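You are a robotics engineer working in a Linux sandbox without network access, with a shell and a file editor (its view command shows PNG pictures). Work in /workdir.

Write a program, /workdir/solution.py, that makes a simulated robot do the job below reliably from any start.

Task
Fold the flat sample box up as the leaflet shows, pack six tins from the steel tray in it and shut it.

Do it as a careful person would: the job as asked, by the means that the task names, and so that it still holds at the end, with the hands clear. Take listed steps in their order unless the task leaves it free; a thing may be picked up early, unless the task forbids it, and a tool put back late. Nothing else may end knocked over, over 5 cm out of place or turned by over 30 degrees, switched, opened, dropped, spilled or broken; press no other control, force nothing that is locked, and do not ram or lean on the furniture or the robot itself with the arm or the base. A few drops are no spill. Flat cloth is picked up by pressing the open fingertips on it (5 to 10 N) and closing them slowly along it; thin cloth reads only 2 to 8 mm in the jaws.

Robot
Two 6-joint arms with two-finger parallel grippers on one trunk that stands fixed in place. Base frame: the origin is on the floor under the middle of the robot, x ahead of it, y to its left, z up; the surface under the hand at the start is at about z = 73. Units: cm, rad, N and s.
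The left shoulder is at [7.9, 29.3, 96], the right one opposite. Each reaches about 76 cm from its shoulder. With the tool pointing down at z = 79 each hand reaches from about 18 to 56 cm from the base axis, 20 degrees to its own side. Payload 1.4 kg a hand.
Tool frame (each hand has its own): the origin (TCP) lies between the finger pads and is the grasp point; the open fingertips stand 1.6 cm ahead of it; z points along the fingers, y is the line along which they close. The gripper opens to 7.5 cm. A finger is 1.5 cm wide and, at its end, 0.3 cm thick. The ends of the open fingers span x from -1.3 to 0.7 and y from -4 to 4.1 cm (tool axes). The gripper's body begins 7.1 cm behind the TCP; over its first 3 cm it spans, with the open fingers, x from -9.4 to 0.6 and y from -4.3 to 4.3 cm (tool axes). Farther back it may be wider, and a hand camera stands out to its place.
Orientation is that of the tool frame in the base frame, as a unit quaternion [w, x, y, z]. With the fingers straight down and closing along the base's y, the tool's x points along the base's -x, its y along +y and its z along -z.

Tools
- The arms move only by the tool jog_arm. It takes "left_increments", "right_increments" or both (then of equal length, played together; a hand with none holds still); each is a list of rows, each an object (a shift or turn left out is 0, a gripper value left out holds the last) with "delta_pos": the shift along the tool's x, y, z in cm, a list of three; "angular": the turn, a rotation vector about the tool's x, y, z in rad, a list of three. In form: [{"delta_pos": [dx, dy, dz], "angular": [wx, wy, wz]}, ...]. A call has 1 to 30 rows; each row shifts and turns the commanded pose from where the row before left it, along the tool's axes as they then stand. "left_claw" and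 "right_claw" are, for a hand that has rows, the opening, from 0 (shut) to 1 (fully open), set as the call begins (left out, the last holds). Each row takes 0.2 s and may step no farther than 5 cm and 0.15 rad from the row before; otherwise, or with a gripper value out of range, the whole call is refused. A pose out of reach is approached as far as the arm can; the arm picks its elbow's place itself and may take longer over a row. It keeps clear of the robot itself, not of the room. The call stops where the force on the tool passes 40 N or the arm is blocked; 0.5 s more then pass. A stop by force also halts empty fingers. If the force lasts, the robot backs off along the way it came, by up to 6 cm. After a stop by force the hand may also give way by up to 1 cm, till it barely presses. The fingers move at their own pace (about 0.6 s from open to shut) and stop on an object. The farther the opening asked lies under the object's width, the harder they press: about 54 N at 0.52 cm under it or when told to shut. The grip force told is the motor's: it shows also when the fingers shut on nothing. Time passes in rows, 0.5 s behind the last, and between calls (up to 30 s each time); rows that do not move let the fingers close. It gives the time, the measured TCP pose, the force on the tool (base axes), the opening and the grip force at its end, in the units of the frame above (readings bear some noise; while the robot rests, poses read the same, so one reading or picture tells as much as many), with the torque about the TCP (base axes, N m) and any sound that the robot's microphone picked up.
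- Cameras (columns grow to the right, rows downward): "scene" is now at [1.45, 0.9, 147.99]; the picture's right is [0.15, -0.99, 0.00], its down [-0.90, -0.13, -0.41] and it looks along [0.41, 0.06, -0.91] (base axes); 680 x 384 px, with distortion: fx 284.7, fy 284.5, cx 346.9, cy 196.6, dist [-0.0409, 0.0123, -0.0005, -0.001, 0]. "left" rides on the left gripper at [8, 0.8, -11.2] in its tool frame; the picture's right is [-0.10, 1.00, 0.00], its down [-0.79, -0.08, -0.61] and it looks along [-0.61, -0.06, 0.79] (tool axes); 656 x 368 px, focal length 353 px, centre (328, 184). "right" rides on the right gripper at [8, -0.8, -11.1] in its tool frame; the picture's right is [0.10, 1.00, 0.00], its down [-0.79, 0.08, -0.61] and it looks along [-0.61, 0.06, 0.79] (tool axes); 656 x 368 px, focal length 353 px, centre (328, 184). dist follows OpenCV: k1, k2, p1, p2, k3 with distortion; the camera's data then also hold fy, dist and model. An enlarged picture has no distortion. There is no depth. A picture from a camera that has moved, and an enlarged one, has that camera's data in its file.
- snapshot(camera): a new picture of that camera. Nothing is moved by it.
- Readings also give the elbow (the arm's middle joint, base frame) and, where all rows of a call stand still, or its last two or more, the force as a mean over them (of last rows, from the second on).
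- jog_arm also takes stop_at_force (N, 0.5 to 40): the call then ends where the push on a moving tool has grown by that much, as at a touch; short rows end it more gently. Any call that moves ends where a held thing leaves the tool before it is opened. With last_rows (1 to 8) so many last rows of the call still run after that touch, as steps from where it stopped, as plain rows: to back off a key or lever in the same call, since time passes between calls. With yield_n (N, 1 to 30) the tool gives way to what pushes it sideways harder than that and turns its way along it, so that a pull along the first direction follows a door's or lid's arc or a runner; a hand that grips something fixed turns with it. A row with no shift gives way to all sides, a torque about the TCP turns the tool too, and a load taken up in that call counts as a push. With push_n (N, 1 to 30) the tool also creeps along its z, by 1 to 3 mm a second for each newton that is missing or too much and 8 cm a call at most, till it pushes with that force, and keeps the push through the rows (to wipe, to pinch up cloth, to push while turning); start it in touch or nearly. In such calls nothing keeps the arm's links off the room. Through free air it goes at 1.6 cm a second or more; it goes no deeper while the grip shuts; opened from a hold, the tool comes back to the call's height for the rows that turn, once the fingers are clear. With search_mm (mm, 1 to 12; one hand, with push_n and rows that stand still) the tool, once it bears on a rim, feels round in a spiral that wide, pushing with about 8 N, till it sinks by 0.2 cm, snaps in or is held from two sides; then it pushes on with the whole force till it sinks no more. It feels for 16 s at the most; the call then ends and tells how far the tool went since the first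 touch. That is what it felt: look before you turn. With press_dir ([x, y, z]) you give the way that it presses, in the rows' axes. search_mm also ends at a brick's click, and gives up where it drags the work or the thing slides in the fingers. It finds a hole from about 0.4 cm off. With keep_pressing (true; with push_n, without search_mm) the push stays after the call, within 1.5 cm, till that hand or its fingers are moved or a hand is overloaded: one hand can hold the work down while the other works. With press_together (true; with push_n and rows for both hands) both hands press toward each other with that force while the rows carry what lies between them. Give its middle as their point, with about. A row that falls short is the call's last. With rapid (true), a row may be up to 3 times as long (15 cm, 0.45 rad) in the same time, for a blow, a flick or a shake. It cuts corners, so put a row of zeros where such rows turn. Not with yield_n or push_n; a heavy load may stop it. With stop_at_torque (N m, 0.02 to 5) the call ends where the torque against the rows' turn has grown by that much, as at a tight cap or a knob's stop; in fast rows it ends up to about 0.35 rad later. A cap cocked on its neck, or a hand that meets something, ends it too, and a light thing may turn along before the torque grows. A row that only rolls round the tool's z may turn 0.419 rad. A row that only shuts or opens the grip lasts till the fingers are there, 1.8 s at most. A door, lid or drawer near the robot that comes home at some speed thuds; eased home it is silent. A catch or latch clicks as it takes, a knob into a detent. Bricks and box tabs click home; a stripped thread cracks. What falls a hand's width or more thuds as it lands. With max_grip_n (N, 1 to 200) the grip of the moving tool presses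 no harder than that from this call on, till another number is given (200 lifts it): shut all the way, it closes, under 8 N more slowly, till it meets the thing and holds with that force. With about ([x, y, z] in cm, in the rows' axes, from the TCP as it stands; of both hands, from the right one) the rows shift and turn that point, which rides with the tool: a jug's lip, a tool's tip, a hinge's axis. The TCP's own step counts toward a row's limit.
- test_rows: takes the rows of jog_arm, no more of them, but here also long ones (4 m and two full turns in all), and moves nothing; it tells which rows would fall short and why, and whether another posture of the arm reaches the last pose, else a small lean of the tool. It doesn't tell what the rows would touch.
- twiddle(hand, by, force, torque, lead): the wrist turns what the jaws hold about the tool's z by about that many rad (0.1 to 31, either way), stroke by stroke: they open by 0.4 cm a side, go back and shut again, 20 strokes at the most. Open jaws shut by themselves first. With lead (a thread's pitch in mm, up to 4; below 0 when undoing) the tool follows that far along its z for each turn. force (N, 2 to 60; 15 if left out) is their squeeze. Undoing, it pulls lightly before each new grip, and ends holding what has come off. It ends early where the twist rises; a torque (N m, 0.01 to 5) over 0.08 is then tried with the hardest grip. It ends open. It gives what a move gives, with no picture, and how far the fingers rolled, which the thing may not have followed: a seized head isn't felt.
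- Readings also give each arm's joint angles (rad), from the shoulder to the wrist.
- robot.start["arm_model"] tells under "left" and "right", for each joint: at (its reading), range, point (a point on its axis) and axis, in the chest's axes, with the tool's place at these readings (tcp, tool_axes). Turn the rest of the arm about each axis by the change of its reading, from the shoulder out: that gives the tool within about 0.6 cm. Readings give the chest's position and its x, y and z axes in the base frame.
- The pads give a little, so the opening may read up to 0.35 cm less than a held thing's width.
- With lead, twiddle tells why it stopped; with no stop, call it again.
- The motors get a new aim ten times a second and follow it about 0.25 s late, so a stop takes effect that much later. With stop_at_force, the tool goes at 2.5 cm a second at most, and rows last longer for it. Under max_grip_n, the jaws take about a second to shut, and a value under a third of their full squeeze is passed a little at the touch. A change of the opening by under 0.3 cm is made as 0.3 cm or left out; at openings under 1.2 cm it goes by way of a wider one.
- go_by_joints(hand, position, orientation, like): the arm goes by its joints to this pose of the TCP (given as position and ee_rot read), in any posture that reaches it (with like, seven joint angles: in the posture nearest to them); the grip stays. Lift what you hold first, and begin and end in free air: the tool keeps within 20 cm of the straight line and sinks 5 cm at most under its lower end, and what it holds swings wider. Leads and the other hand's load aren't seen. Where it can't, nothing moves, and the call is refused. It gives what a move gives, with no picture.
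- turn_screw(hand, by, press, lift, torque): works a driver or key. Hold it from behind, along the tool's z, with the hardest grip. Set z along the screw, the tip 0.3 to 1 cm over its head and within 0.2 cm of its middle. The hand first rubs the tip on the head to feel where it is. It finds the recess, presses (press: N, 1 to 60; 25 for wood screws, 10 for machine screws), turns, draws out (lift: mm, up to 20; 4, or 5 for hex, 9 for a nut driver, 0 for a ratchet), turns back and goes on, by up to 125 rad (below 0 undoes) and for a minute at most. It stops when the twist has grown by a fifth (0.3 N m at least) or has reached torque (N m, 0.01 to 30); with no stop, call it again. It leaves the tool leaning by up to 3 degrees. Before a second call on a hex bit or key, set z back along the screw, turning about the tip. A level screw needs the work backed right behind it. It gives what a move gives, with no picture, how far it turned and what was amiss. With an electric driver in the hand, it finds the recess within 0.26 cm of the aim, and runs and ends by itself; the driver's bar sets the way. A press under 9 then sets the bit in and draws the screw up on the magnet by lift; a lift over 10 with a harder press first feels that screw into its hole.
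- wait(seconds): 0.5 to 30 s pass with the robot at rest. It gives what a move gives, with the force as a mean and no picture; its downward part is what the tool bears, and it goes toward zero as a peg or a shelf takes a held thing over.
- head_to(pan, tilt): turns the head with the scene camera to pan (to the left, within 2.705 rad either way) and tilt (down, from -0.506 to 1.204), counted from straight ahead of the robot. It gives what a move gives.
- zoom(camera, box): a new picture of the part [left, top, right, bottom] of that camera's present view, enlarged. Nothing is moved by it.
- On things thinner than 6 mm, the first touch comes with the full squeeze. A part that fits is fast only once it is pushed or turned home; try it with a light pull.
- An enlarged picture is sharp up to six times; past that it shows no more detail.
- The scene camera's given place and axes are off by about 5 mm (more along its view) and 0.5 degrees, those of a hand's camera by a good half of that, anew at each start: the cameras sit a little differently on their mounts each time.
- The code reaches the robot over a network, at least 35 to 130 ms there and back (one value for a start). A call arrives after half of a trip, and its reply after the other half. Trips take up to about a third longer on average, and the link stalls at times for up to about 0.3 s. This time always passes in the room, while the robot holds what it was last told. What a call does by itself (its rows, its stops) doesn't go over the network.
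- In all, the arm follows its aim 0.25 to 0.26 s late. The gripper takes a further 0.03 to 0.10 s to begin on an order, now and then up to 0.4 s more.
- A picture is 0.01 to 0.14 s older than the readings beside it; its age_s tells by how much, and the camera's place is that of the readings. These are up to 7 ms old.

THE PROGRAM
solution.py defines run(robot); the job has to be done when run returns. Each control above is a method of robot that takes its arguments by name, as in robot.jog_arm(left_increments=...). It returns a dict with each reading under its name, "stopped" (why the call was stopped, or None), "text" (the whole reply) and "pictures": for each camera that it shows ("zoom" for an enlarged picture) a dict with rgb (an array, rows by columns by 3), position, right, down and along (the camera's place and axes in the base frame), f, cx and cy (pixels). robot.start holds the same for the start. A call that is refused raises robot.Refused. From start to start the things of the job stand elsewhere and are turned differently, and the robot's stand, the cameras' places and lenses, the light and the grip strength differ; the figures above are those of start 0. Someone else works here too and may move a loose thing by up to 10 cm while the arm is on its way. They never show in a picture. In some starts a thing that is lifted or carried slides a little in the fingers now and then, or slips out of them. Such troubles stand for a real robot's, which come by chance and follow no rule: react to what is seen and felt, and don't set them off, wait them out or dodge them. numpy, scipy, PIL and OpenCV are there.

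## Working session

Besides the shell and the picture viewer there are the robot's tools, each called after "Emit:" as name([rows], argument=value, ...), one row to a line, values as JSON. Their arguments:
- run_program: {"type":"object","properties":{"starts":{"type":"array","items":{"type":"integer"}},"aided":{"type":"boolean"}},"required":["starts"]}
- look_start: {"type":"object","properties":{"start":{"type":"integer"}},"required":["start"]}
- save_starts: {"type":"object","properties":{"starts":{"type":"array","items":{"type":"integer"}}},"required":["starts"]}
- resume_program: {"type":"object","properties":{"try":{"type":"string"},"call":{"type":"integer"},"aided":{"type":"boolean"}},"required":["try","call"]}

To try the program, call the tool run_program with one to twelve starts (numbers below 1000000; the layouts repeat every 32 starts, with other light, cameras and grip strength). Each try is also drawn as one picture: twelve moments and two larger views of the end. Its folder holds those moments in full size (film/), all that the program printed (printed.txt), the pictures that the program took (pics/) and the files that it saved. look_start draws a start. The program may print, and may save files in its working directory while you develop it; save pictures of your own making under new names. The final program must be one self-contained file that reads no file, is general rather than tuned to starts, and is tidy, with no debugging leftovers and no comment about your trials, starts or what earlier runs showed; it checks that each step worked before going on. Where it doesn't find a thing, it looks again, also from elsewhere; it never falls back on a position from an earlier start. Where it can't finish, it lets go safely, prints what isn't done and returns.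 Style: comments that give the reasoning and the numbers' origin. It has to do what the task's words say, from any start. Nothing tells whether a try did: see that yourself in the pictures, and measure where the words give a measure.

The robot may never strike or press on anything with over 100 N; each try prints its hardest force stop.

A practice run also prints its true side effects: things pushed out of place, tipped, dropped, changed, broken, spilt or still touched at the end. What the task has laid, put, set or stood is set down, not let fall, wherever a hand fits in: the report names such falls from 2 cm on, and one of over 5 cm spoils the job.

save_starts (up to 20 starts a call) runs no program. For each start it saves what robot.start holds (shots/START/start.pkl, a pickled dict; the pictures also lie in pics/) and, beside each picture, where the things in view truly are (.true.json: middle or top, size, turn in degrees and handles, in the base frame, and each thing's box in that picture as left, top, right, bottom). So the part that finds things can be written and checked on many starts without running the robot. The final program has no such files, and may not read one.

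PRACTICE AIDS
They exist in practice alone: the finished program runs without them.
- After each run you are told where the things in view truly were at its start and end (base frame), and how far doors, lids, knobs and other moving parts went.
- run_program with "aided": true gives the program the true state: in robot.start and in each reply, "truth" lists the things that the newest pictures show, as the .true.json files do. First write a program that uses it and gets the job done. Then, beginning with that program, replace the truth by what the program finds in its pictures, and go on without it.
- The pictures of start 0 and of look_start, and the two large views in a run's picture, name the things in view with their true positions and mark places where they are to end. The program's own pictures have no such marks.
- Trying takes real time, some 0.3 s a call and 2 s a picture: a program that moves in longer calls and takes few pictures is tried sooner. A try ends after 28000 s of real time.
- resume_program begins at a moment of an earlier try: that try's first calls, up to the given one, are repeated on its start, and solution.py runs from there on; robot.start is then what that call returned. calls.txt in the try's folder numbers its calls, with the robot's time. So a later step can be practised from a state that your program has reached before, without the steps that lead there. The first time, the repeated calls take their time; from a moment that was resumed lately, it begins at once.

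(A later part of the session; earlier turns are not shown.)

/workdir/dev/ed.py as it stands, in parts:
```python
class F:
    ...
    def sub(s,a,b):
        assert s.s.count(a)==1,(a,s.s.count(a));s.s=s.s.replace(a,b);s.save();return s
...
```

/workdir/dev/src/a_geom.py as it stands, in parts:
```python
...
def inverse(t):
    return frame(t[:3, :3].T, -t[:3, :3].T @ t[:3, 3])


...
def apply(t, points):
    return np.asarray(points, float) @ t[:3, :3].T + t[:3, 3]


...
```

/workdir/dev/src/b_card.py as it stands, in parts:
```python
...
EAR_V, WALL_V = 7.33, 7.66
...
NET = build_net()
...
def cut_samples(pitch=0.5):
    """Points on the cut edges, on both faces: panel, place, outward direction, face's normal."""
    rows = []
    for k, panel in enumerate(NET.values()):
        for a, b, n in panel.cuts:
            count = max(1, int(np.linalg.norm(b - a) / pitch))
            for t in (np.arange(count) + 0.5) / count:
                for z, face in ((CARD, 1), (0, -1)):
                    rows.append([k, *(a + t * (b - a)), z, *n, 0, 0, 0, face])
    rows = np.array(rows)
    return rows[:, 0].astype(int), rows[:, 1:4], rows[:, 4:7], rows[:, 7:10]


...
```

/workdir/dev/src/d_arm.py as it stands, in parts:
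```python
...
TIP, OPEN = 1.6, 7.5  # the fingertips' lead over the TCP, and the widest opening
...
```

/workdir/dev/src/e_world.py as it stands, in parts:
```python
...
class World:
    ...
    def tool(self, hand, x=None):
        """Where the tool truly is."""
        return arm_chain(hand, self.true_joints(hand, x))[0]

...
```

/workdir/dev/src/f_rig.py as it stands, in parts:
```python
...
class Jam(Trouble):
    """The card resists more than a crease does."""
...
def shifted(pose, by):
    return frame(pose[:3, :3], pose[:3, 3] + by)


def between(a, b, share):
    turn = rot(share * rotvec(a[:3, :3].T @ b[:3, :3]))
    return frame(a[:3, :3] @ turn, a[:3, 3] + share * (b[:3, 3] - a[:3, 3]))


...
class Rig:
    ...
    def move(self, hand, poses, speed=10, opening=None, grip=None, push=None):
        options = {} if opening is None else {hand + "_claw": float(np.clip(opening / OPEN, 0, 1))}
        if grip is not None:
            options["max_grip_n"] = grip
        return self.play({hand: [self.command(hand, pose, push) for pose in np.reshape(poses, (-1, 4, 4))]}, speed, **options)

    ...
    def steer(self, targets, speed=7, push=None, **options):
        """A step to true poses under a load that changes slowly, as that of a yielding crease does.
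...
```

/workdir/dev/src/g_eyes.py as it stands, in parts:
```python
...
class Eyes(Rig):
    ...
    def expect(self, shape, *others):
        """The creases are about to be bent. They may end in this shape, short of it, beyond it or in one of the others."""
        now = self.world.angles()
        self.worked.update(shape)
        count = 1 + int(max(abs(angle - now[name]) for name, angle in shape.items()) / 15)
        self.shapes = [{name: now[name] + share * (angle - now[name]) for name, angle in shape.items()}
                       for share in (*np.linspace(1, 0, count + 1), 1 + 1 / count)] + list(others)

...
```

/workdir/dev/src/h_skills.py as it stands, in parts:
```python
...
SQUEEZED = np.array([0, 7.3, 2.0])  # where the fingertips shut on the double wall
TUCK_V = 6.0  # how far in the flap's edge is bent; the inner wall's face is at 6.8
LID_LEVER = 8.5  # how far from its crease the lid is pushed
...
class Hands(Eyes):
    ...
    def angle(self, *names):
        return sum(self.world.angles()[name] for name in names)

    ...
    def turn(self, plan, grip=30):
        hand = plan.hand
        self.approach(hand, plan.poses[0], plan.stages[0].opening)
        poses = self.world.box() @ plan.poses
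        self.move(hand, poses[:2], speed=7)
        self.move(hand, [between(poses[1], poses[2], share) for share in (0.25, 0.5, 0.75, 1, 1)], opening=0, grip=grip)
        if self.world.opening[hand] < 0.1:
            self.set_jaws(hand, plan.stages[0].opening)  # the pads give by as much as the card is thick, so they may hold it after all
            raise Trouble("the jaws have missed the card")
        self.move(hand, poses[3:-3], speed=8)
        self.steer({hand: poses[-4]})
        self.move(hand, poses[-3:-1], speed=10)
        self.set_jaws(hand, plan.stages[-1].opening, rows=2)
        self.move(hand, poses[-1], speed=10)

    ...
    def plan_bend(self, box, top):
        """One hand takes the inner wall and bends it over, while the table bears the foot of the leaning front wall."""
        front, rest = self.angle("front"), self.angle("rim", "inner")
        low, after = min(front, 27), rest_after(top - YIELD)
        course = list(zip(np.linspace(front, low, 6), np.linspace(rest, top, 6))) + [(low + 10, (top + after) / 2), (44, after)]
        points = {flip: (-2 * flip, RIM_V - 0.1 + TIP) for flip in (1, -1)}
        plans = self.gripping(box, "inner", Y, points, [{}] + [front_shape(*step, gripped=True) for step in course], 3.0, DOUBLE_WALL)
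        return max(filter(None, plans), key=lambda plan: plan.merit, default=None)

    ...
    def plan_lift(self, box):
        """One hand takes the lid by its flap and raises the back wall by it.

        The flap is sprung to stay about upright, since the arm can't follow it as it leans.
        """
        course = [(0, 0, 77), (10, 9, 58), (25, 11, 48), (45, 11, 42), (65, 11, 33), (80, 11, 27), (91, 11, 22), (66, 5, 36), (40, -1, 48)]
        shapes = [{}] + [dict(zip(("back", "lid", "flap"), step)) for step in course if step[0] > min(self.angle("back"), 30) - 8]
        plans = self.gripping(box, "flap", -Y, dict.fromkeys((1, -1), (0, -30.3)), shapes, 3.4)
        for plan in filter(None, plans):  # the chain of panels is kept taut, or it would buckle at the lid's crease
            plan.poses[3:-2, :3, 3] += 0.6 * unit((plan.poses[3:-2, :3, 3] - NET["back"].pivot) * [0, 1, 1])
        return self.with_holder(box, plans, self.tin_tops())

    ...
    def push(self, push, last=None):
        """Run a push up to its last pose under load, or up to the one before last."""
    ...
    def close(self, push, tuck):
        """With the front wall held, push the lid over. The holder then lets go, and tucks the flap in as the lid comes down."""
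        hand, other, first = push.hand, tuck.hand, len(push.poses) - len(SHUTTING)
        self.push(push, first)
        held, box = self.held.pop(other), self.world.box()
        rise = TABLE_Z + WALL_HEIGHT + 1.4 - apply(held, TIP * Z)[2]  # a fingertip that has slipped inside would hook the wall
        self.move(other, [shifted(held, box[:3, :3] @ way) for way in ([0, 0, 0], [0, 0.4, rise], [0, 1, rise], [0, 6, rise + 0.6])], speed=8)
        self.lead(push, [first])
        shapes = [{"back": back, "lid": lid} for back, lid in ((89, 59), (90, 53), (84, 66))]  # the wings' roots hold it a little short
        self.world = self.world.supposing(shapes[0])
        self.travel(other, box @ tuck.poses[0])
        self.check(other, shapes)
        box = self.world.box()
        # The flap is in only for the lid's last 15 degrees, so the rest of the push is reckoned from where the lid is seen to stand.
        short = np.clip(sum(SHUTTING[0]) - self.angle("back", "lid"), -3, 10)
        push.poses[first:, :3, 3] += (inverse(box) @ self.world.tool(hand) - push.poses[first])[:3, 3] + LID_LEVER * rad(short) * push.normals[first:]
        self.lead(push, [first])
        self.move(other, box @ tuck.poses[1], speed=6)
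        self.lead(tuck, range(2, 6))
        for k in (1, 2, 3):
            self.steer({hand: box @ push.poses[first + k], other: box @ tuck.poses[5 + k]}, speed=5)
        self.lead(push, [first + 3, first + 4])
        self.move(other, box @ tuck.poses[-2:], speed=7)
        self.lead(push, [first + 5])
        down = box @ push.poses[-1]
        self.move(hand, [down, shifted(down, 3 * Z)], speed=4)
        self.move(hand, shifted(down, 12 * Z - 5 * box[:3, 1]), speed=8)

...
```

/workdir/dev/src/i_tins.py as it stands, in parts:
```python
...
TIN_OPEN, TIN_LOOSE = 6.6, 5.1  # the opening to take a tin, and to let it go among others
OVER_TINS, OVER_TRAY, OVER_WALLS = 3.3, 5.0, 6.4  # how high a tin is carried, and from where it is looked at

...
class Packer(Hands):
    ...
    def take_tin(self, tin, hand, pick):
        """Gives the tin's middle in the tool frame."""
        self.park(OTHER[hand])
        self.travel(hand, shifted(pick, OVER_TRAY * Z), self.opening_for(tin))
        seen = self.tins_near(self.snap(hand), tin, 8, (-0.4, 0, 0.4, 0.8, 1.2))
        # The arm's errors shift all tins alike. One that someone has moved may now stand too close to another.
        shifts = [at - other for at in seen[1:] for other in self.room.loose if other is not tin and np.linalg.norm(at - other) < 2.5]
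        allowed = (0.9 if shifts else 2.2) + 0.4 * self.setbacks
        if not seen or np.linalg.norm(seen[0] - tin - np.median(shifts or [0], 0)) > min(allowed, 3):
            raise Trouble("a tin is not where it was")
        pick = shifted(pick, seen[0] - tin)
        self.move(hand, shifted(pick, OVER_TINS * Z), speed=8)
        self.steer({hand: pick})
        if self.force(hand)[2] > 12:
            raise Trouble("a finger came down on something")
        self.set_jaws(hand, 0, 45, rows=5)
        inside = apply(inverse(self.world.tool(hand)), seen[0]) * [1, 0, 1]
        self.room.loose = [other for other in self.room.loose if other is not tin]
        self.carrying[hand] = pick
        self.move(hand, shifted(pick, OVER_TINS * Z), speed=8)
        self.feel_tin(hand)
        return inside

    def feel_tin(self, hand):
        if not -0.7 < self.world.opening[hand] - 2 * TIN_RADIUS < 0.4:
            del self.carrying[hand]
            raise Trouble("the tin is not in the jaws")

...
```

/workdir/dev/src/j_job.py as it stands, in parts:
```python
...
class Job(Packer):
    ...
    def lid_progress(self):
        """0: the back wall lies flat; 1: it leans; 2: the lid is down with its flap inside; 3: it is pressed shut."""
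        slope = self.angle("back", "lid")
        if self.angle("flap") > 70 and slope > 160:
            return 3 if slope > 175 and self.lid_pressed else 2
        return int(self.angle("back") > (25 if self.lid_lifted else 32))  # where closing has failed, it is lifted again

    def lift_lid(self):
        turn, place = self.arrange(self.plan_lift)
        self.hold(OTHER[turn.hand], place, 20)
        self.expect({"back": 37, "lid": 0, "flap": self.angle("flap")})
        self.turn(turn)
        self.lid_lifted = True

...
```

```bash
cd /workdir; cp -r dev/src dev/src_bak_073; cat dev/ed.py; cat > dev/t.py <<'EOF'
exec(open('/workdir/dev/ed.py').read())
F('b_card').sub('''    rows = np.array(rows)
''','''    # Once the front wall stands, its foot shows from outside as clearly as a cut does.
    rows = np.array(rows + [[list(NET).index("front"), u, WALL_V, 0, *-Y, *-Z] for u in np.arange(-9, 9.1, pitch)])
''')
h=F('h_skills')
h.sub('''TUCK_V = 6.0  # how far in the flap's edge is bent; the inner wall's face is at 6.8''','''INSIDE_V = 6.8  # the inner wall's face
TUCK_V = INSIDE_V - 1.2  # how far in the flap's edge is bent; the soft arm gives back half of that as the lid comes down
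STRAIGHT = 30  # a flap that is bent by fewer degrees can't be tucked in''')
h.sub('''        self.move(hand, poses[:2], speed=7)
        self.move(hand, [between(''','''        self.move(hand, poses[:2], speed=7)
        self.steer({hand: poses[1]})  # the arm stops up to 0.5 cm short, and the grip must be deep enough to clamp a crease
        self.move(hand, [between(''')
h.sub("RIM_V - 0.1 + TIP","RIM_V - 0.2 + TIP")
h.sub('''            self.steer({hand: box @ push.poses[first + k], other: box @ tuck.poses[5 + k]}, speed=5)
''','''            self.steer({hand: box @ push.poses[first + k], other: box @ tuck.poses[5 + k]}, speed=5)
            if apply(inverse(box) @ self.world.tool(other), TIP * Z)[1] > INSIDE_V + 0.1:
                raise Jam("the flap has come down on the wall and pushes the finger out")
''')
h.sub('''        shapes = [{}] + [dict(zip(("back", "lid", "flap"), step)) for step in course if step[0] > min(self.angle("back"), 30) - 8]
''','''        now = [self.angle(name) for name in ("back", "lid", "flap")]
        if now[2] < STRAIGHT:  # it is first creased again, by laying the lid back
            course = [*np.linspace(now, (0, 0, 100), 5)[1:], *course]
        else:
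            course = [step for step in course if step[0] > min(now[0], 30) - 8]
        shapes = [{}] + [dict(zip(("back", "lid", "flap"), step)) for step in course]
''')
j=F('j_job')
j.sub('''        return int(self.angle("back") > (25 if self.lid_lifted else 32))  # where closing has failed, it is lifted again
''','''        # Where closing has failed, a wall that has sunk or a flap that has straightened is lifted again.
        return int(self.angle("back") > (25 if self.lid_lifted else 32) and self.angle("flap") >= STRAIGHT)
''')
j.sub('''        self.expect({"back": 37, "lid": 0, "flap": self.angle("flap")})
''','''        flap = self.angle("flap") if self.angle("flap") >= STRAIGHT else 45
        self.expect({"back": 37, "lid": 0, "flap": flap}, *({"back": 42, "lid": lid, "flap": flap} for lid in (15, 30)))
''')
i=F('i_tins')
i.sub("OVER_TINS, OVER_TRAY, OVER_WALLS = 3.3,","OVER_TINS, OVER_TRAY, OVER_WALLS = 3.6,")
i.sub('''        self.move(hand, shifted(pick, OVER_TINS * Z), speed=8)
        self.feel_tin(hand)
''','''        lifted = shifted(self.world.tool(hand), OVER_TINS * Z)
        self.move(hand, lifted, speed=8)
        self.steer({hand: lifted})  # a stretched arm rests a centimetre low, where the tin would sweep the others along
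        self.feel_tin(hand)
''')
EOF
python3 dev/t.py; diff -r dev/src dev/src_bak_073 | grep -c '^[<>]'; grep -n "def let_go" -A32 dev/src/h_skills.py; grep -n "def survey" -A50 dev/src/g_eyes.py; grep -n "flap=" runs/073*/log.txt | grep -B0 "back=3" | sed -E 's/.*start([0-9]+).*(back=[0-9]+).*(flap=[0-9]+).*/\1 \2 \3/' | sort -u | tr '\n' ';'
```

```text
class F:
    def __init__(s,name): s.p='/workdir/dev/src/'+name+'.py';s.s=open(s.p).read()
    def sub(s,a,b):
        assert s.s.count(a)==1,(a,s.s.count(a));s.s=s.s.replace(a,b);s.save();return s
    def cut(s,a,b,new):
        i=s.s.index(a);j=s.s.index(b,i) if b else len(s.s);s.s=s.s[:i]+new+s.s[j:];s.save();return s
    def save(s): open(s.p,'w').write(s.s)
31
707:    def let_go(self):
708-        """After a mishap: ease off, open the jaws and draw back along the fingers.
709-
710-        From a grip on a panel and among the tins they open only a little, so as to push nothing aside.
711-        """
712-        for hand in sorted(set(HANDS) - set(self.carrying), key=lambda hand: hand in self.held):
713-            tool, opening = self.world.tool(hand), self.world.opening[hand]
714-            self.held.pop(hand, None)
715-            if gap_between(tool, PARKED[hand])[0] > 5:
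716-                with suppress(Trouble):
717-                    self.move(hand, [tool] * 3, opening=0 if opening < 0.05 else opening + 1.6 if self.room.packed or opening < 0.5 else OPEN)
718-                with suppress(Trouble):
719-                    self.draw_back(hand, tool)
720-
721-    def arrange(self, planner):
722-        """A plan for a step. Where the box lies badly for it, it is first moved to a better place.
723-
724-        Failing that, the hands may pass closer to the card, which gives way if they brush it.
725-        """
726-        # The work may have drawn it too near the table's edge. And a step that keeps failing is tried elsewhere.
727-        if self.room.margin(self.world.frames()) < -1 or self.setbacks in (2, 4, 6):
728-            self.shift_box(planner, 40)
729-        try:
730-            for self.room.leniency, count in ((0, 100), (0, 100), (0.4, 100), (0.8, 400), (0.8, 0)):
731-                plan = planner(self.world.box())
732-                if plan:
733-                    return plan
734-                self.shift_box(planner, count)
735-        finally:
736-            self.room.leniency = 0
737-        raise Trouble("the hands can't reach the box for this")
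87:    def survey(self):
88-        """With both hands out of the way, find the box and all else anew by the head's camera."""
89-        for hand in HANDS:
90-            self.park(hand)
91-        found = False
92-        for pan, tilt in HEAD_POSES:
93-            if self.head != (pan, tilt):
94-                self.call("head_to", pan=pan, tilt=tilt)
95-                self.head = pan, tilt
96-                self.world.doubt("scene_mount", [0.1] * 6)
97-            wide = self.snap("scene")
98-            close = self.place_box(wide)
99-            if close:
100-                found = True
101-                self.room.standing = find_standing(wide, self.world.camera(wide), self.world.frames()) or self.room.standing
102-                # The edge is sought before the box comes near it, but with all that is known of the camera by now.
103-                first, box = self.first_sight = self.first_sight or (wide, self.world.box())
104-                self.room.put_edge(find_table_edge(first, self.world.camera(first), box))
105-                if self.count_tins(wide, close) >= TIN_COUNT:
106-                    return
107-        if not found:
108-            raise Trouble("the box is not to be seen")
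109-
110-    def place_box(self, wide):
111-        """Find the box by its outline, then its pose and shape by its edges in an enlarged view. Gives that view, or None."""
112-        before = self.world
113-        placed = [find_box(wide, before.camera(wide), {**before.angles(), **shape}, before.box(), np.arange(-64, 65, 4))
114-                  for shape in self.shapes]
115-        worlds = [before.supposing(shape, pose, 0.8) for shape, (pose, _) in zip(self.shapes, placed)]
116-        areas = np.array([area for _, area in placed])
117-        self.world = worlds[areas.argmax()]
118-        likely = [world for world, area in zip(worlds, areas) if area >= areas.max() - 0.12 * abs(areas.max())]
119-        close = self.zoom(wide, np.vstack([place_cuts(world.frames(), slice(None))[0] for world in likely]))
120-        fit = self.weigh(close, worlds)[0]
121-        for name in sorted(self.worked):  # a crease whose panels aren't where they should be may stand at any angle
122-            if fit.doubts(name):
123-                others = [fit.world.supposing({name: angle}, fit.world.box()).fit(close) for angle in range(-10, 141, 15)]
124-                best = max(others, key=lambda other: other.score)
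125-                fit = best if best.score > fit.score + CLEARLY else fit
126-        self.world = fit.world if fit.good else before
127-        if not fit.good:
128-            return None
129-        self.shapes = [{}]
130-        return close
131-
132-    def count_tins(self, wide, close):
133-        """Note which tins are packed, which are loose, and where the tray stands. Gives their number."""
134-        box, room = self.world.box(), self.room
135-        if self.world.angles()["back"] > 20:  # the raised lid hides them, and they are all in by then
136-            return TIN_COUNT
137-
--;65 back=38 flap=46;65 back=38 flap=47;68 back=37 flap=47;68 back=38 flap=47;71 back=38 flap=47;73 back=37 flap=47;76 back=34 flap=45;83 back=38 flap=44;83 back=38 flap=46;83 back=39 flap=45;85 back=38 flap=47;90 back=37 flap=46;90 back=37 flap=47;94 back=38 flap=46;95 back=38 flap=46;95 back=38 flap=47;
```

```bash
cd /workdir; cat dev/mk.sh; dev/mk.sh; wc -l solution.py dev/src/*.py; diff -r dev/src dev/src_bak_073 | head -300
```

```text
#!/bin/bash
# dev build: dev/mk.sh [extra files]; final: dev/mk.sh final
cd /workdir
if [ "$1" = final ]; then cat dev/src/*.py > solution.py; else cat dev/src/*.py dev/lab2.py $(for e in "$@"; do echo dev/$e.py; done) > solution.py; fi
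python3 -c "import ast;ast.parse(open('solution.py').read())"; python3 -m pyflakes solution.py 2>/dev/null | head
  2726 solution.py
    72 dev/src/a_geom.py
   118 dev/src/b_card.py
   143 dev/src/c_view.py
   107 dev/src/d_arm.py
   239 dev/src/e_world.py
   117 dev/src/e_yfind.py
   188 dev/src/e_zroom.py
   262 dev/src/f_rig.py
   213 dev/src/g_eyes.py
   737 dev/src/h_skills.py
   198 dev/src/i_tins.py
   228 dev/src/j_job.py
  5348 total
diff -r dev/src/b_card.py dev/src_bak_073/b_card.py
113,114c113
<     # Once the front wall stands, its foot shows from outside as clearly as a cut does.
<     rows = np.array(rows + [[list(NET).index("front"), u, WALL_V, 0, *-Y, *-Z] for u in np.arange(-9, 9.1, pitch)])
---
>     rows = np.array(rows)
diff -r dev/src/h_skills.py dev/src_bak_073/h_skills.py
35,37c35
< INSIDE_V = 6.8  # the inner wall's face
< TUCK_V = INSIDE_V - 1.2  # how far in the flap's edge is bent; the soft arm gives back half of that as the lid comes down
< STRAIGHT = 30  # a flap that is bent by fewer degrees can't be tucked in
---
> TUCK_V = 6.0  # how far in the flap's edge is bent; the inner wall's face is at 6.8
338d335
<         self.steer({hand: poses[1]})  # the arm stops up to 0.5 cm short, and the grip must be deep enough to clamp a crease
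394c391
<         points = {flip: (-2 * flip, RIM_V - 0.2 + TIP) for flip in (1, -1)}
---
>         points = {flip: (-2 * flip, RIM_V - 0.1 + TIP) for flip in (1, -1)}
470,475c467
<         now = [self.angle(name) for name in ("back", "lid", "flap")]
<         if now[2] < STRAIGHT:  # it is first creased again, by laying the lid back
<             course = [*np.linspace(now, (0, 0, 100), 5)[1:], *course]
<         else:
<             course = [step for step in course if step[0] > min(now[0], 30) - 8]
<         shapes = [{}] + [dict(zip(("back", "lid", "flap"), step)) for step in course]
---
>         shapes = [{}] + [dict(zip(("back", "lid", "flap"), step)) for step in course if step[0] > min(self.angle("back"), 30) - 8]
631,632d622
<             if apply(inverse(box) @ self.world.tool(other), TIP * Z)[1] > INSIDE_V + 0.1:
<                 raise Jam("the flap has come down on the wall and pushes the finger out")
diff -r dev/src/i_tins.py dev/src_bak_073/i_tins.py
5c5
< OVER_TINS, OVER_TRAY, OVER_WALLS = 3.6, 5.0, 6.4  # how high a tin is carried, and from where it is looked at
---
> OVER_TINS, OVER_TRAY, OVER_WALLS = 3.3, 5.0, 6.4  # how high a tin is carried, and from where it is looked at
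95,97c95
<         lifted = shifted(self.world.tool(hand), OVER_TINS * Z)
<         self.move(hand, lifted, speed=8)
<         self.steer({hand: lifted})  # a stretched arm rests a centimetre low, where the tin would sweep the others along
---
>         self.move(hand, shifted(pick, OVER_TINS * Z), speed=8)
diff -r dev/src/j_job.py dev/src_bak_073/j_job.py
164,165c164
<         # Where closing has failed, a wall that has sunk or a flap that has straightened is lifted again.
<         return int(self.angle("back") > (25 if self.lid_lifted else 32) and self.angle("flap") >= STRAIGHT)
---
>         return int(self.angle("back") > (25 if self.lid_lifted else 32))  # where closing has failed, it is lifted again
170,171c169
<         flap = self.angle("flap") if self.angle("flap") >= STRAIGHT else 45
<         self.expect({"back": 37, "lid": 0, "flap": flap}, *({"back": 42, "lid": lid, "flap": flap} for lid in (15, 30)))
---
>         self.expect({"back": 37, "lid": 0, "flap": self.angle("flap")})
```

```bash
cd /workdir; (timeout 200 python3 dev/fake.py a 0 26 2>&1 | tail -30)
```

```text
0 e 20 35,-18,17 OK 534 calls 20s ['sr38.0,-21.0,6.0', 'sl38.0,-21.0,-1.0', 'sl38.0,-21.0,6.0', 'sr39.5,-21.0,-1.0', 'sr41.0,-21.0,6.0'] []
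26 e 30 49,-25,-4 OK 541 calls 13s ['dr41.0,-24.0,-4.0', 'sr39.5,-21.0,6.0'] []
```

```bash
cd /workdir; cat dev/src/j_job.py; cat dev/lab2.py
```

```text
# ---------------------------------------------------------------- the job
class Unfinished(Exception):
    """A step could not be done, so those after it can't be either."""


LOCKED = {"front": 89.5, "rim": 85, "inner": 94.5, **SQUARE}  # the double wall holds the front ears, and they the sides
DOUBLED = {"front": 90, "rim": 74, "inner": 105, **SQUARE}  # but with its tabs still on the floor
SPRUNG = {"front": 51, "rim": 45, "inner": 66}  # open again from there
# How far the ears are bent. The front ones then rest at about 70 degrees, and so lie sprung against their wall once it stands.
EAR_TOP = {"front": 143, "back": 165}
SHUT = {"back": 88, "lid": 93, "flap": 87}  # the lid's top then lies level on the walls


class Job(Packer):
    def __init__(self, robot):
        super().__init__(robot)
        self.relief = dict.fromkeys(PINCHED, 0)  # N by which a fold is to press less, where it has overloaded the arm
        self.least_lift = 14.5  # degrees of the front wall's end, for fingertips to go under it
        self.top_bent = self.squeezed = self.pressed_home = self.lid_lifted = self.lid_pressed = False

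    def pursue(self, what, attempt, measure, wanted, least, tries):
        """Attempt a step till the measure of it is as wanted. The least will do, if one more attempt doesn't better it."""
        spare, self.setbacks = 1, 0
        for _ in range(tries):
            if measure() >= wanted or measure() >= least and not spare:
                return
            try:
                enough = measure() >= least
                self.whim = self.random.normal(0, 0.25 * np.clip(self.setbacks - 1, 0, 2), 6)
                attempt()
                spare, self.setbacks = spare - enough, 0
            except Trouble as trouble:
                print(f"While {what}: {trouble}.")
                self.setbacks += 1
                self.recover()
        if measure() < least:
            raise Unfinished(what)

    def recover(self):
        """Let go of everything and look afresh."""
        for _ in range(3):
            with suppress(Trouble):
                self.let_go()
                for hand in list(self.carrying):
                    self.put_down(hand)
                return self.survey()
        raise Unfinished("finding the box")

    def begin(self):
        self.play({hand: [self.command(hand, PARKED[hand])] for hand in HANDS}, 20)
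        self.survey()

    def fold_in_jaws(self, name):
        parts = ("rim", "inner") if name == "rim" else (name,)
        plan = self.arrange(lambda box: self.plan_pinch(box, name, self.angle(*parts)))
        top = plan.top
        if name == "rim":  # two creases in a row spring back twice as far
            self.expect({"rim": 0.75 * rest_after(top - YIELD), "inner": 0.25 * rest_after(top - YIELD)})
        elif name in SIDES and top > 130:  # pressed home, which bends its ears back a little
            self.expect({name: 82, f"{name} front ear": -8, f"{name} back ear": -8})
        else:
            self.expect({name: rest_after(top)})
        try:
            self.pinch(plan, self.relief[name])
        except Overload:
            self.relief[name] = min(self.relief[name] + 3, 6)
            raise
        self.look(plan.hand)

    def raise_side(self, name):
        # A side stands after three goes, from these angles; the box is first put where all can be reached.
        if self.angle(name) < FLAT:
            for _ in range(2):
                if not self.shift_box(lambda box: all(self.plan_pinch(box, name, rest) for rest in (0, 17, 36)), settle=True):
                    break
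        self.fold_in_jaws(name)

    def fold_ear(self, name):
        top = EAR_TOP[name.split()[1]]
        turn, place = self.arrange(lambda box: self.plan_ear(box, name, top))
        self.hold(OTHER[turn.hand], place, 18)
        self.expect({name: rest_after(top) - 10, NET[name].parent: 84})
        self.turn(turn)
        self.look(turn.hand)

    def front_progress(self):
        """0: the front wall is flat; 1: its end is lifted; 2: it leans; 3: its top is bent over; 4: it is doubled;
        5: its tabs have clicked; 6: they are pressed home."""
        front, bend = self.angle("front"), self.angle("rim", "inner")
        if front > 80 and bend > 160:
            return 4 if self.clicks < 2 else 5 + self.pressed_home
        if front > 20 and self.top_bent:
            return 3
        return 2 if front > 28 else 1 if bend > self.least_lift else 0

    def scoop_front(self):
        push, place = self.arrange(self.plan_scoop)
        self.hold(OTHER[push.hand], place, 22)
        self.expect({"front": 42, "rim": self.angle("rim") + 3, "inner": self.angle("inner") + 2})
        poses = self.push(push)
        self.move(push.hand, [*poses[-2:], shifted(poses[-1], 3 * Z + self.world.box()[:3, 1])])
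        self.look(push.hand)
        if self.angle("front") < 15:  # the fingertips have missed the gap
            self.least_lift = min(self.angle("rim", "inner") + 2, 21)

    def bend_front(self):
        turn = self.arrange(lambda box: self.plan_bend(box, 119))
        self.unhold(OTHER[turn.hand])
        bent = front_shape(42, 57)
        self.expect(bent)
        self.turn(turn, 200)
        # From above, a bend looks much like a steeper wall. That the grip held to the end tells more.
        self.shapes, self.top_bent = [bent], True
        self.look(turn.hand)

    def roll_front(self):
        push, place = self.arrange(self.plan_roll)
        self.hold(OTHER[push.hand], place, 22)
        self.shapes, self.clicks, self.squeezed = [DOUBLED, SPRUNG, front_shape(50, 85), {}], 0, False
        self.roll(push)
        self.look_at_front(push.hand)

    def look_at_front(self, hand):
        """Once both tabs have clicked, the wall's shape is known better than a picture tells it."""
        if self.clicks >= 2:
            self.world, self.shapes = self.world.locking(LOCKED), [{}]
        self.look(hand)

    def seat_tabs(self):
        """A squeeze brings the tabs over their slots and a press sends them down, so these take turns."""
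        self.squeezed = not self.squeezed
        if not self.squeezed:
            return self.press_tabs()
        plan = self.arrange(self.plan_squeeze)
        self.shapes = [DOUBLED, SPRUNG]
        self.squeeze(plan)
        self.look_at_front(plan.hand)

    def press_tabs(self):
        hand, place = self.arrange(lambda box: self.plan_press(box, np.array([[0, 7.25, WALL_HEIGHT + 0.1]]), DOUBLE_WALL))
        self.shapes = [DOUBLED, SPRUNG] if self.clicks < 2 else [{}]
        self.press(hand, place, (10, 18, 26, 31))
        self.pressed_home = self.clicks >= 2
        self.look_at_front(hand)

    def double_front(self):
        (lambda: self.fold_in_jaws("rim"), self.scoop_front, self.bend_front, self.roll_front, self.seat_tabs, self.press_tabs)[self.front_progress()]()

    def flatten_ear(self, name):
        push, place = self.arrange(lambda box: self.plan_flatten(box, name))
        self.hold(OTHER[push.hand], place, 14)
        self.expect({name: 93})
        poses = self.push(push)
        self.move(push.hand, [*poses[-3:], shifted(poses[-1], 5 * Z)], speed=8)
        self.look(push.hand)

    def lid_progress(self):
        """0: the back wall lies flat; 1: it leans; 2: the lid is down with its flap inside; 3: it is pressed shut."""
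        slope = self.angle("back", "lid")
        if self.angle("flap") > 70 and slope > 160:
            return 3 if slope > 175 and self.lid_pressed else 2
        # Where closing has failed, a wall that has sunk or a flap that has straightened is lifted again.
        return int(self.angle("back") > (25 if self.lid_lifted else 32) and self.angle("flap") >= STRAIGHT)

    def lift_lid(self):
        turn, place = self.arrange(self.plan_lift)
        self.hold(OTHER[turn.hand], place, 20)
        flap = self.angle("flap") if self.angle("flap") >= STRAIGHT else 45
        self.expect({"back": 37, "lid": 0, "flap": flap}, *({"back": 42, "lid": lid, "flap": flap} for lid in (15, 30)))
        self.turn(turn)
        self.lid_lifted = True

    def close_lid(self):
        self.lid_lifted = self.lid_pressed = False
        push, place, tuck = self.arrange(self.plan_close)
        self.hold(tuck.hand, place, 16)
        # Short of shut, the lid either hangs by its wings with the flap in or out, or springs back with the back wall.
        flap, now = self.angle("flap"), {name: self.angle(name) for name in SHUT}
        self.shapes = [SHUT, *({"back": 87, "lid": lid, "flap": bent} for lid in (86, 75, 60) for bent in (85, flap)),
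                       *({"back": 47, "lid": lid, "flap": flap} for lid in (8, 21, 34, 48)), now]
        self.close(push, tuck)

    def press_lid(self):
        """From above, a lid that is a centimetre ajar looks shut, so it is always pressed home beside its flap."""
        now, shut = (apply(self.folded(np.eye(4), **shape)["lid"], [[u, FLAP_V + 2, 0] for u in (0, 3, -3)]) for shape in ({}, SHUT))
        hand, place = self.arrange(lambda box: self.plan_press(box, now, ("lid", "flap")))
        self.expect(SHUT)
        self.press(hand, place, (10, 14), max(now[0, 2] - shut[0, 2], 0))
        self.lid_pressed = True

    def shut_lid(self):
        (self.lift_lid, self.close_lid, self.press_lid)[self.lid_progress()]()
        self.survey()

    def steps(self):
        """The job in the leaflet's order: what is being done, the attempt, its measure, the wanted and least measure, the tries."""
        def by_angle(what, attempt, name, *rest):
            return what, lambda: attempt(name), lambda: self.angle(name), *rest

        ears = [f"{side} {end} ear" for end in ("back", "front") for side in ("far", "near")]
        return [("finding the box", self.begin, lambda: bool(self.first_sight), 1, 1, 2),
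                *(by_angle(f"raising the {name} side", self.raise_side, name, 78, 66, 16) for name in SIDES),
                *(by_angle(f"folding the {name} in", self.fold_ear, name, 60, 54, 8) for name in ears),
                ("doubling the front wall", self.double_front, self.front_progress, 6, 6, 22),
                # Wings and flap can only be creased against the table, so before the back wall rises.
                *(by_angle(f"folding the {name} in", self.fold_in_jaws, name, 86, 80, 10) for name in ("far wing", "near wing")),
                by_angle("folding the flap in", self.fold_in_jaws, "flap", 42, 36, 8),
                *(by_angle(f"pressing the {name} home", self.flatten_ear, name, 87, 80, 4) for name in ears[:2]),
                ("packing the tins", self.pack, lambda: len(self.room.packed), TIN_COUNT, TIN_COUNT, 14),
                ("shutting the lid", self.shut_lid, self.lid_progress, 3, 3, 12)]


def run(robot):
    job = Job(robot)
    steps = job.steps()
    try:
        while steps:
            job.pursue(*steps[0])
            steps.pop(0)
        print("The box is folded, holds six tins and is shut.")
    except Unfinished as step:
        print(f"Failed at {step}. Not done: " + "; ".join(what for what, *_ in steps) + ".")
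        job.let_go()
    for hand in HANDS:
        with suppress(Trouble):
            job.park(hand)

import pickle,time,base64,zlib,traceback
np.set_printoptions(precision=2,suppress=True,linewidth=250)
SHORT={'right side':'near','left side':'far','right front ear':'near front ear','right back ear':'near back ear','left front ear':'far front ear','left back ear':'far back ear','front wall':'front','wall top':'rim','inner wall':'inner','back wall':'back','lid':'lid','lid flap':'flap','right lid wing':'near wing','left lid wing':'far wing'}
LOG=open('log.txt','w');NC=[0];SNAP={};LOOKS=[];TRUTH={};T0=time.time();STEP=[0]
def log(*a): print(NC[0],*a,file=LOG,flush=True)
def ff(v,n=1): return ','.join('%.*f'%(n,x) for x in np.ravel(v))
def sh(k): return k.replace(' front ear','F').replace(' back ear','B').replace(' wing','W')
def wrap(cls,name):
    def deco(f):
        old=getattr(cls,name);setattr(cls,name,lambda s,*a,**k:f(old,s,*a,**k))
    return deco
def state(s): return {k:v for k,v in s.__dict__.items() if k not in('robot','last','first_sight') and not callable(v)}
@wrap(Rig,'call')
def _(old,s,name,**kw):
    try: r=old(s,name,**kw)
    finally: NC[0]+=1
    if r.get('truth') and r.get('pictures'):
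        tr=r['truth'];TRUTH['a']={SHORT.get(t['name'][16:],t['name']):t['now'] for t in tr if 'now' in t}
        for t in tr:
            if t['name']=='flat sample box': TRUTH['b']=[*t['centre'][:2],(t['yaw']+360)%360-180]
    ex=[l for l in r['text'].split('\n') if l and not l.startswith(('left_','right_','chest','head','t:')) and 'allow a turn' not in l and 'so far' not in l]
    if ex and (name=='jog_arm' or 'heard' in r['text']): log('TEXT',ex)
    return r
@wrap(Rig,'play')
def _(old,s,paths,speed,*a,**kw):
    try: return old(s,paths,speed,*a,**kw)
    finally:
        for h in paths:
            r=s.last;B=s.world.box();T=inverse(B)@s.world.tool(h);R=B[:3,:3]
            log(h[0],'tip',ff(apply(T,TIP*Z)),'z',ff(T[:3,2],2),'e',ff((read_pose(r,h)[:3,3]-s.aim[h][:3,3])@R),'F',ff(np.array(r[h+'_wrist_force'])@R,0),'M',ff(np.array(r[h+'_moment'])@R,2),'w',r[h+'_grip_width'],round(r[h+'_gripper_force']))
FITS=[]
@wrap(World,'fit')
def _(old,s,*a,**k):
    f=old(s,*a,**k);FITS.append(f);return f
@wrap(Eyes,'masked')
def _(old,s,camera,picture):
    LOOKS.append((NC[0],camera,{k:v for k,v in picture.items() if k!='rgb'},pickle.dumps(state(s)),dict(TRUTH)));return old(s,camera,picture)
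def tell(s,tag):
    w=s.world;a=w.angles();t=TRUTH.get('a',{});f=[f for f in FITS if f.world is w] or FITS[-1:]
    rv=[g.score for g in FITS if f and g.differs(f[-1])]
    log(tag,*['%s%d/%d w%d/%d s%d%s'%('' if f.good else 'BAD ',len(f.found),len(f.expected),f.wrong,f.card,f.score,' r%d'%max(rv) if rv else '') for f in f[-1:]],'box',ff(w.x[SLOT['box']][[0,1,5]]),ff(TRUTH.get('b',[])),
        ' '.join('%s=%.0f%s'%(sh(k),a[k],'/%.0f'%t[k] if k in t else '') for k in a if abs(a[k])>1.5 or abs(t.get(k,0))>1.5));FITS.clear()
def told(name,tag):
    @wrap(Eyes,name)
    def _(old,s,*a,**k):
        if FITS and name=='place_box': tell(s,'UNSURE')
        try: return old(s,*a,**k)
        finally:
            if FITS: tell(s,tag+' '+(a[0][0] if isinstance(a[0],str) else ''))
told('check','check');told('look','LOOK');told('place_box','SURVEY');told('calibrate','CAL')
@wrap(Eyes,'count_tins')
def _(old,s,*a):
    n=old(s,*a);r=s.room
    log('TINS',n,'edge %.1f'%r.edge,'tray',None if r.tray is None else ff([*r.tray[:2,3],deg(yaw_of(r.tray))%180],0),'stand',[ff([*k.outline.min(0),*k.outline.max(0)],0) for k in r.standing],'loose',len(r.loose),'packed',[ff(p[:2]) for p in r.packed]);return n
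def say(p):
    if isinstance(p,Pinch): return '%s %s along %s flip %d skew %d back %.1f top %.0f'%(p.name,p.hand,p.along,p.flip,p.skew,p.back,p.top)
    if isinstance(p,Push): return '%s m%.1f z %s'%(p.hand,p.merit,ff(p.poses[1][:3,2]))
    if isinstance(p,np.ndarray): return 'at '+ff(p[:3,3],0)+' z '+ff(p[:3,2]) if p.ndim==2 else ff(p)
    if isinstance(p,list): return ' '.join('%s:%s'%(ff(q[0][:2],0),''.join(sorted({k[0][0] for k in q[1]}))) for q in p)
    return ' | '.join(map(say,p)) if isinstance(p,tuple) else str(p)
@wrap(Hands,'arrange')
def _(old,s,planner):
    p=old(s,planner);log('PLAN',say(p));return p
for nm in('drag','slide'):
    @wrap(Hands,nm)
    def _(old,s,h,p,goal,nm=nm):
        log('PLAN',nm,h,say(p),'to',ff([*goal[:2,3],deg(yaw_of(goal))]));return old(s,h,p,goal)
@wrap(Packer,'take_tin')
def _(old,s,tin,h,pick):
    log('PLAN take',h,ff(tin),'z',ff(pick[:3,2],2),'y',ff(pick[:3,1],2));r=old(s,tin,h,pick);log('TAKEN',ff(r,2));return r
@wrap(Packer,'tins_near')
def _(old,s,view,middle,reach,*k):
    r=old(s,view,middle,reach,*k);log('SEEN',reach,[ff(a-middle,2) for a in r]);return r
@wrap(Packer,'set_tin')
def _(old,s,h,inside,spot,place):
    log('PLAN set',h,ff(spot),'z',ff(place[:3,2],2),'y',ff(place[:3,1],2));old(s,h,inside,spot,place);log('SET',ff(s.room.packed[-1],2))
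@wrap(Job,'pursue')
def _(old,s,what,attempt,*a):
    def att():
        SNAP[NC[0]]=pickle.dumps((state(s),what,s.first_sight and s.room.edge));log('STEP',what,'t=%d real=%d'%(s.last['t'],time.time()-T0))
        if len(SNAP)%5==0: dump()
        if time.time()-T0>CAP: raise Unfinished('time cap')
        try: attempt()
        except Trouble as e: log('TROUBLE',e,[f.name for f in traceback.extract_tb(e.__traceback__) if f.name not in('_','<lambda>','att')]);raise
    if STOP and what.startswith(STOP): raise Unfinished('stop')
    return old(s,what,att,*a)
STOP=None;CAP=3900
def dump(): pickle.dump(SNAP,open('snap.pkl','wb'));pickle.dump(LOOKS,open('looks.pkl','wb'))
for c in (World,Room,Slab,Drum): c.__module__='solmod'
import sys,types
sys.modules['solmod']=types.ModuleType('solmod');sys.modules['solmod'].__dict__.update(World=World,Room=Room,Slab=Slab,Drum=Drum)
_run=run
def run(robot):
    if 'RESUME' in globals():
        d,what,edge=pickle.loads(zlib.decompress(base64.b64decode(RESUME[1])));NC[0]=RESUME[0]
        @wrap(Job,'__init__')
        def _(old,s,robot): old(s,robot);s.__dict__.update(d);s.first_sight=True
        @wrap(Job,'steps')
        def _(old,s):
            st=old(s);s.first_sight=None;return st[[x[0] for x in st].index(what):]
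        globals()['find_table_edge']=lambda *a:edge
    try: _run(robot)
    finally: log('END real=%d'%(time.time()-T0));dump()
```

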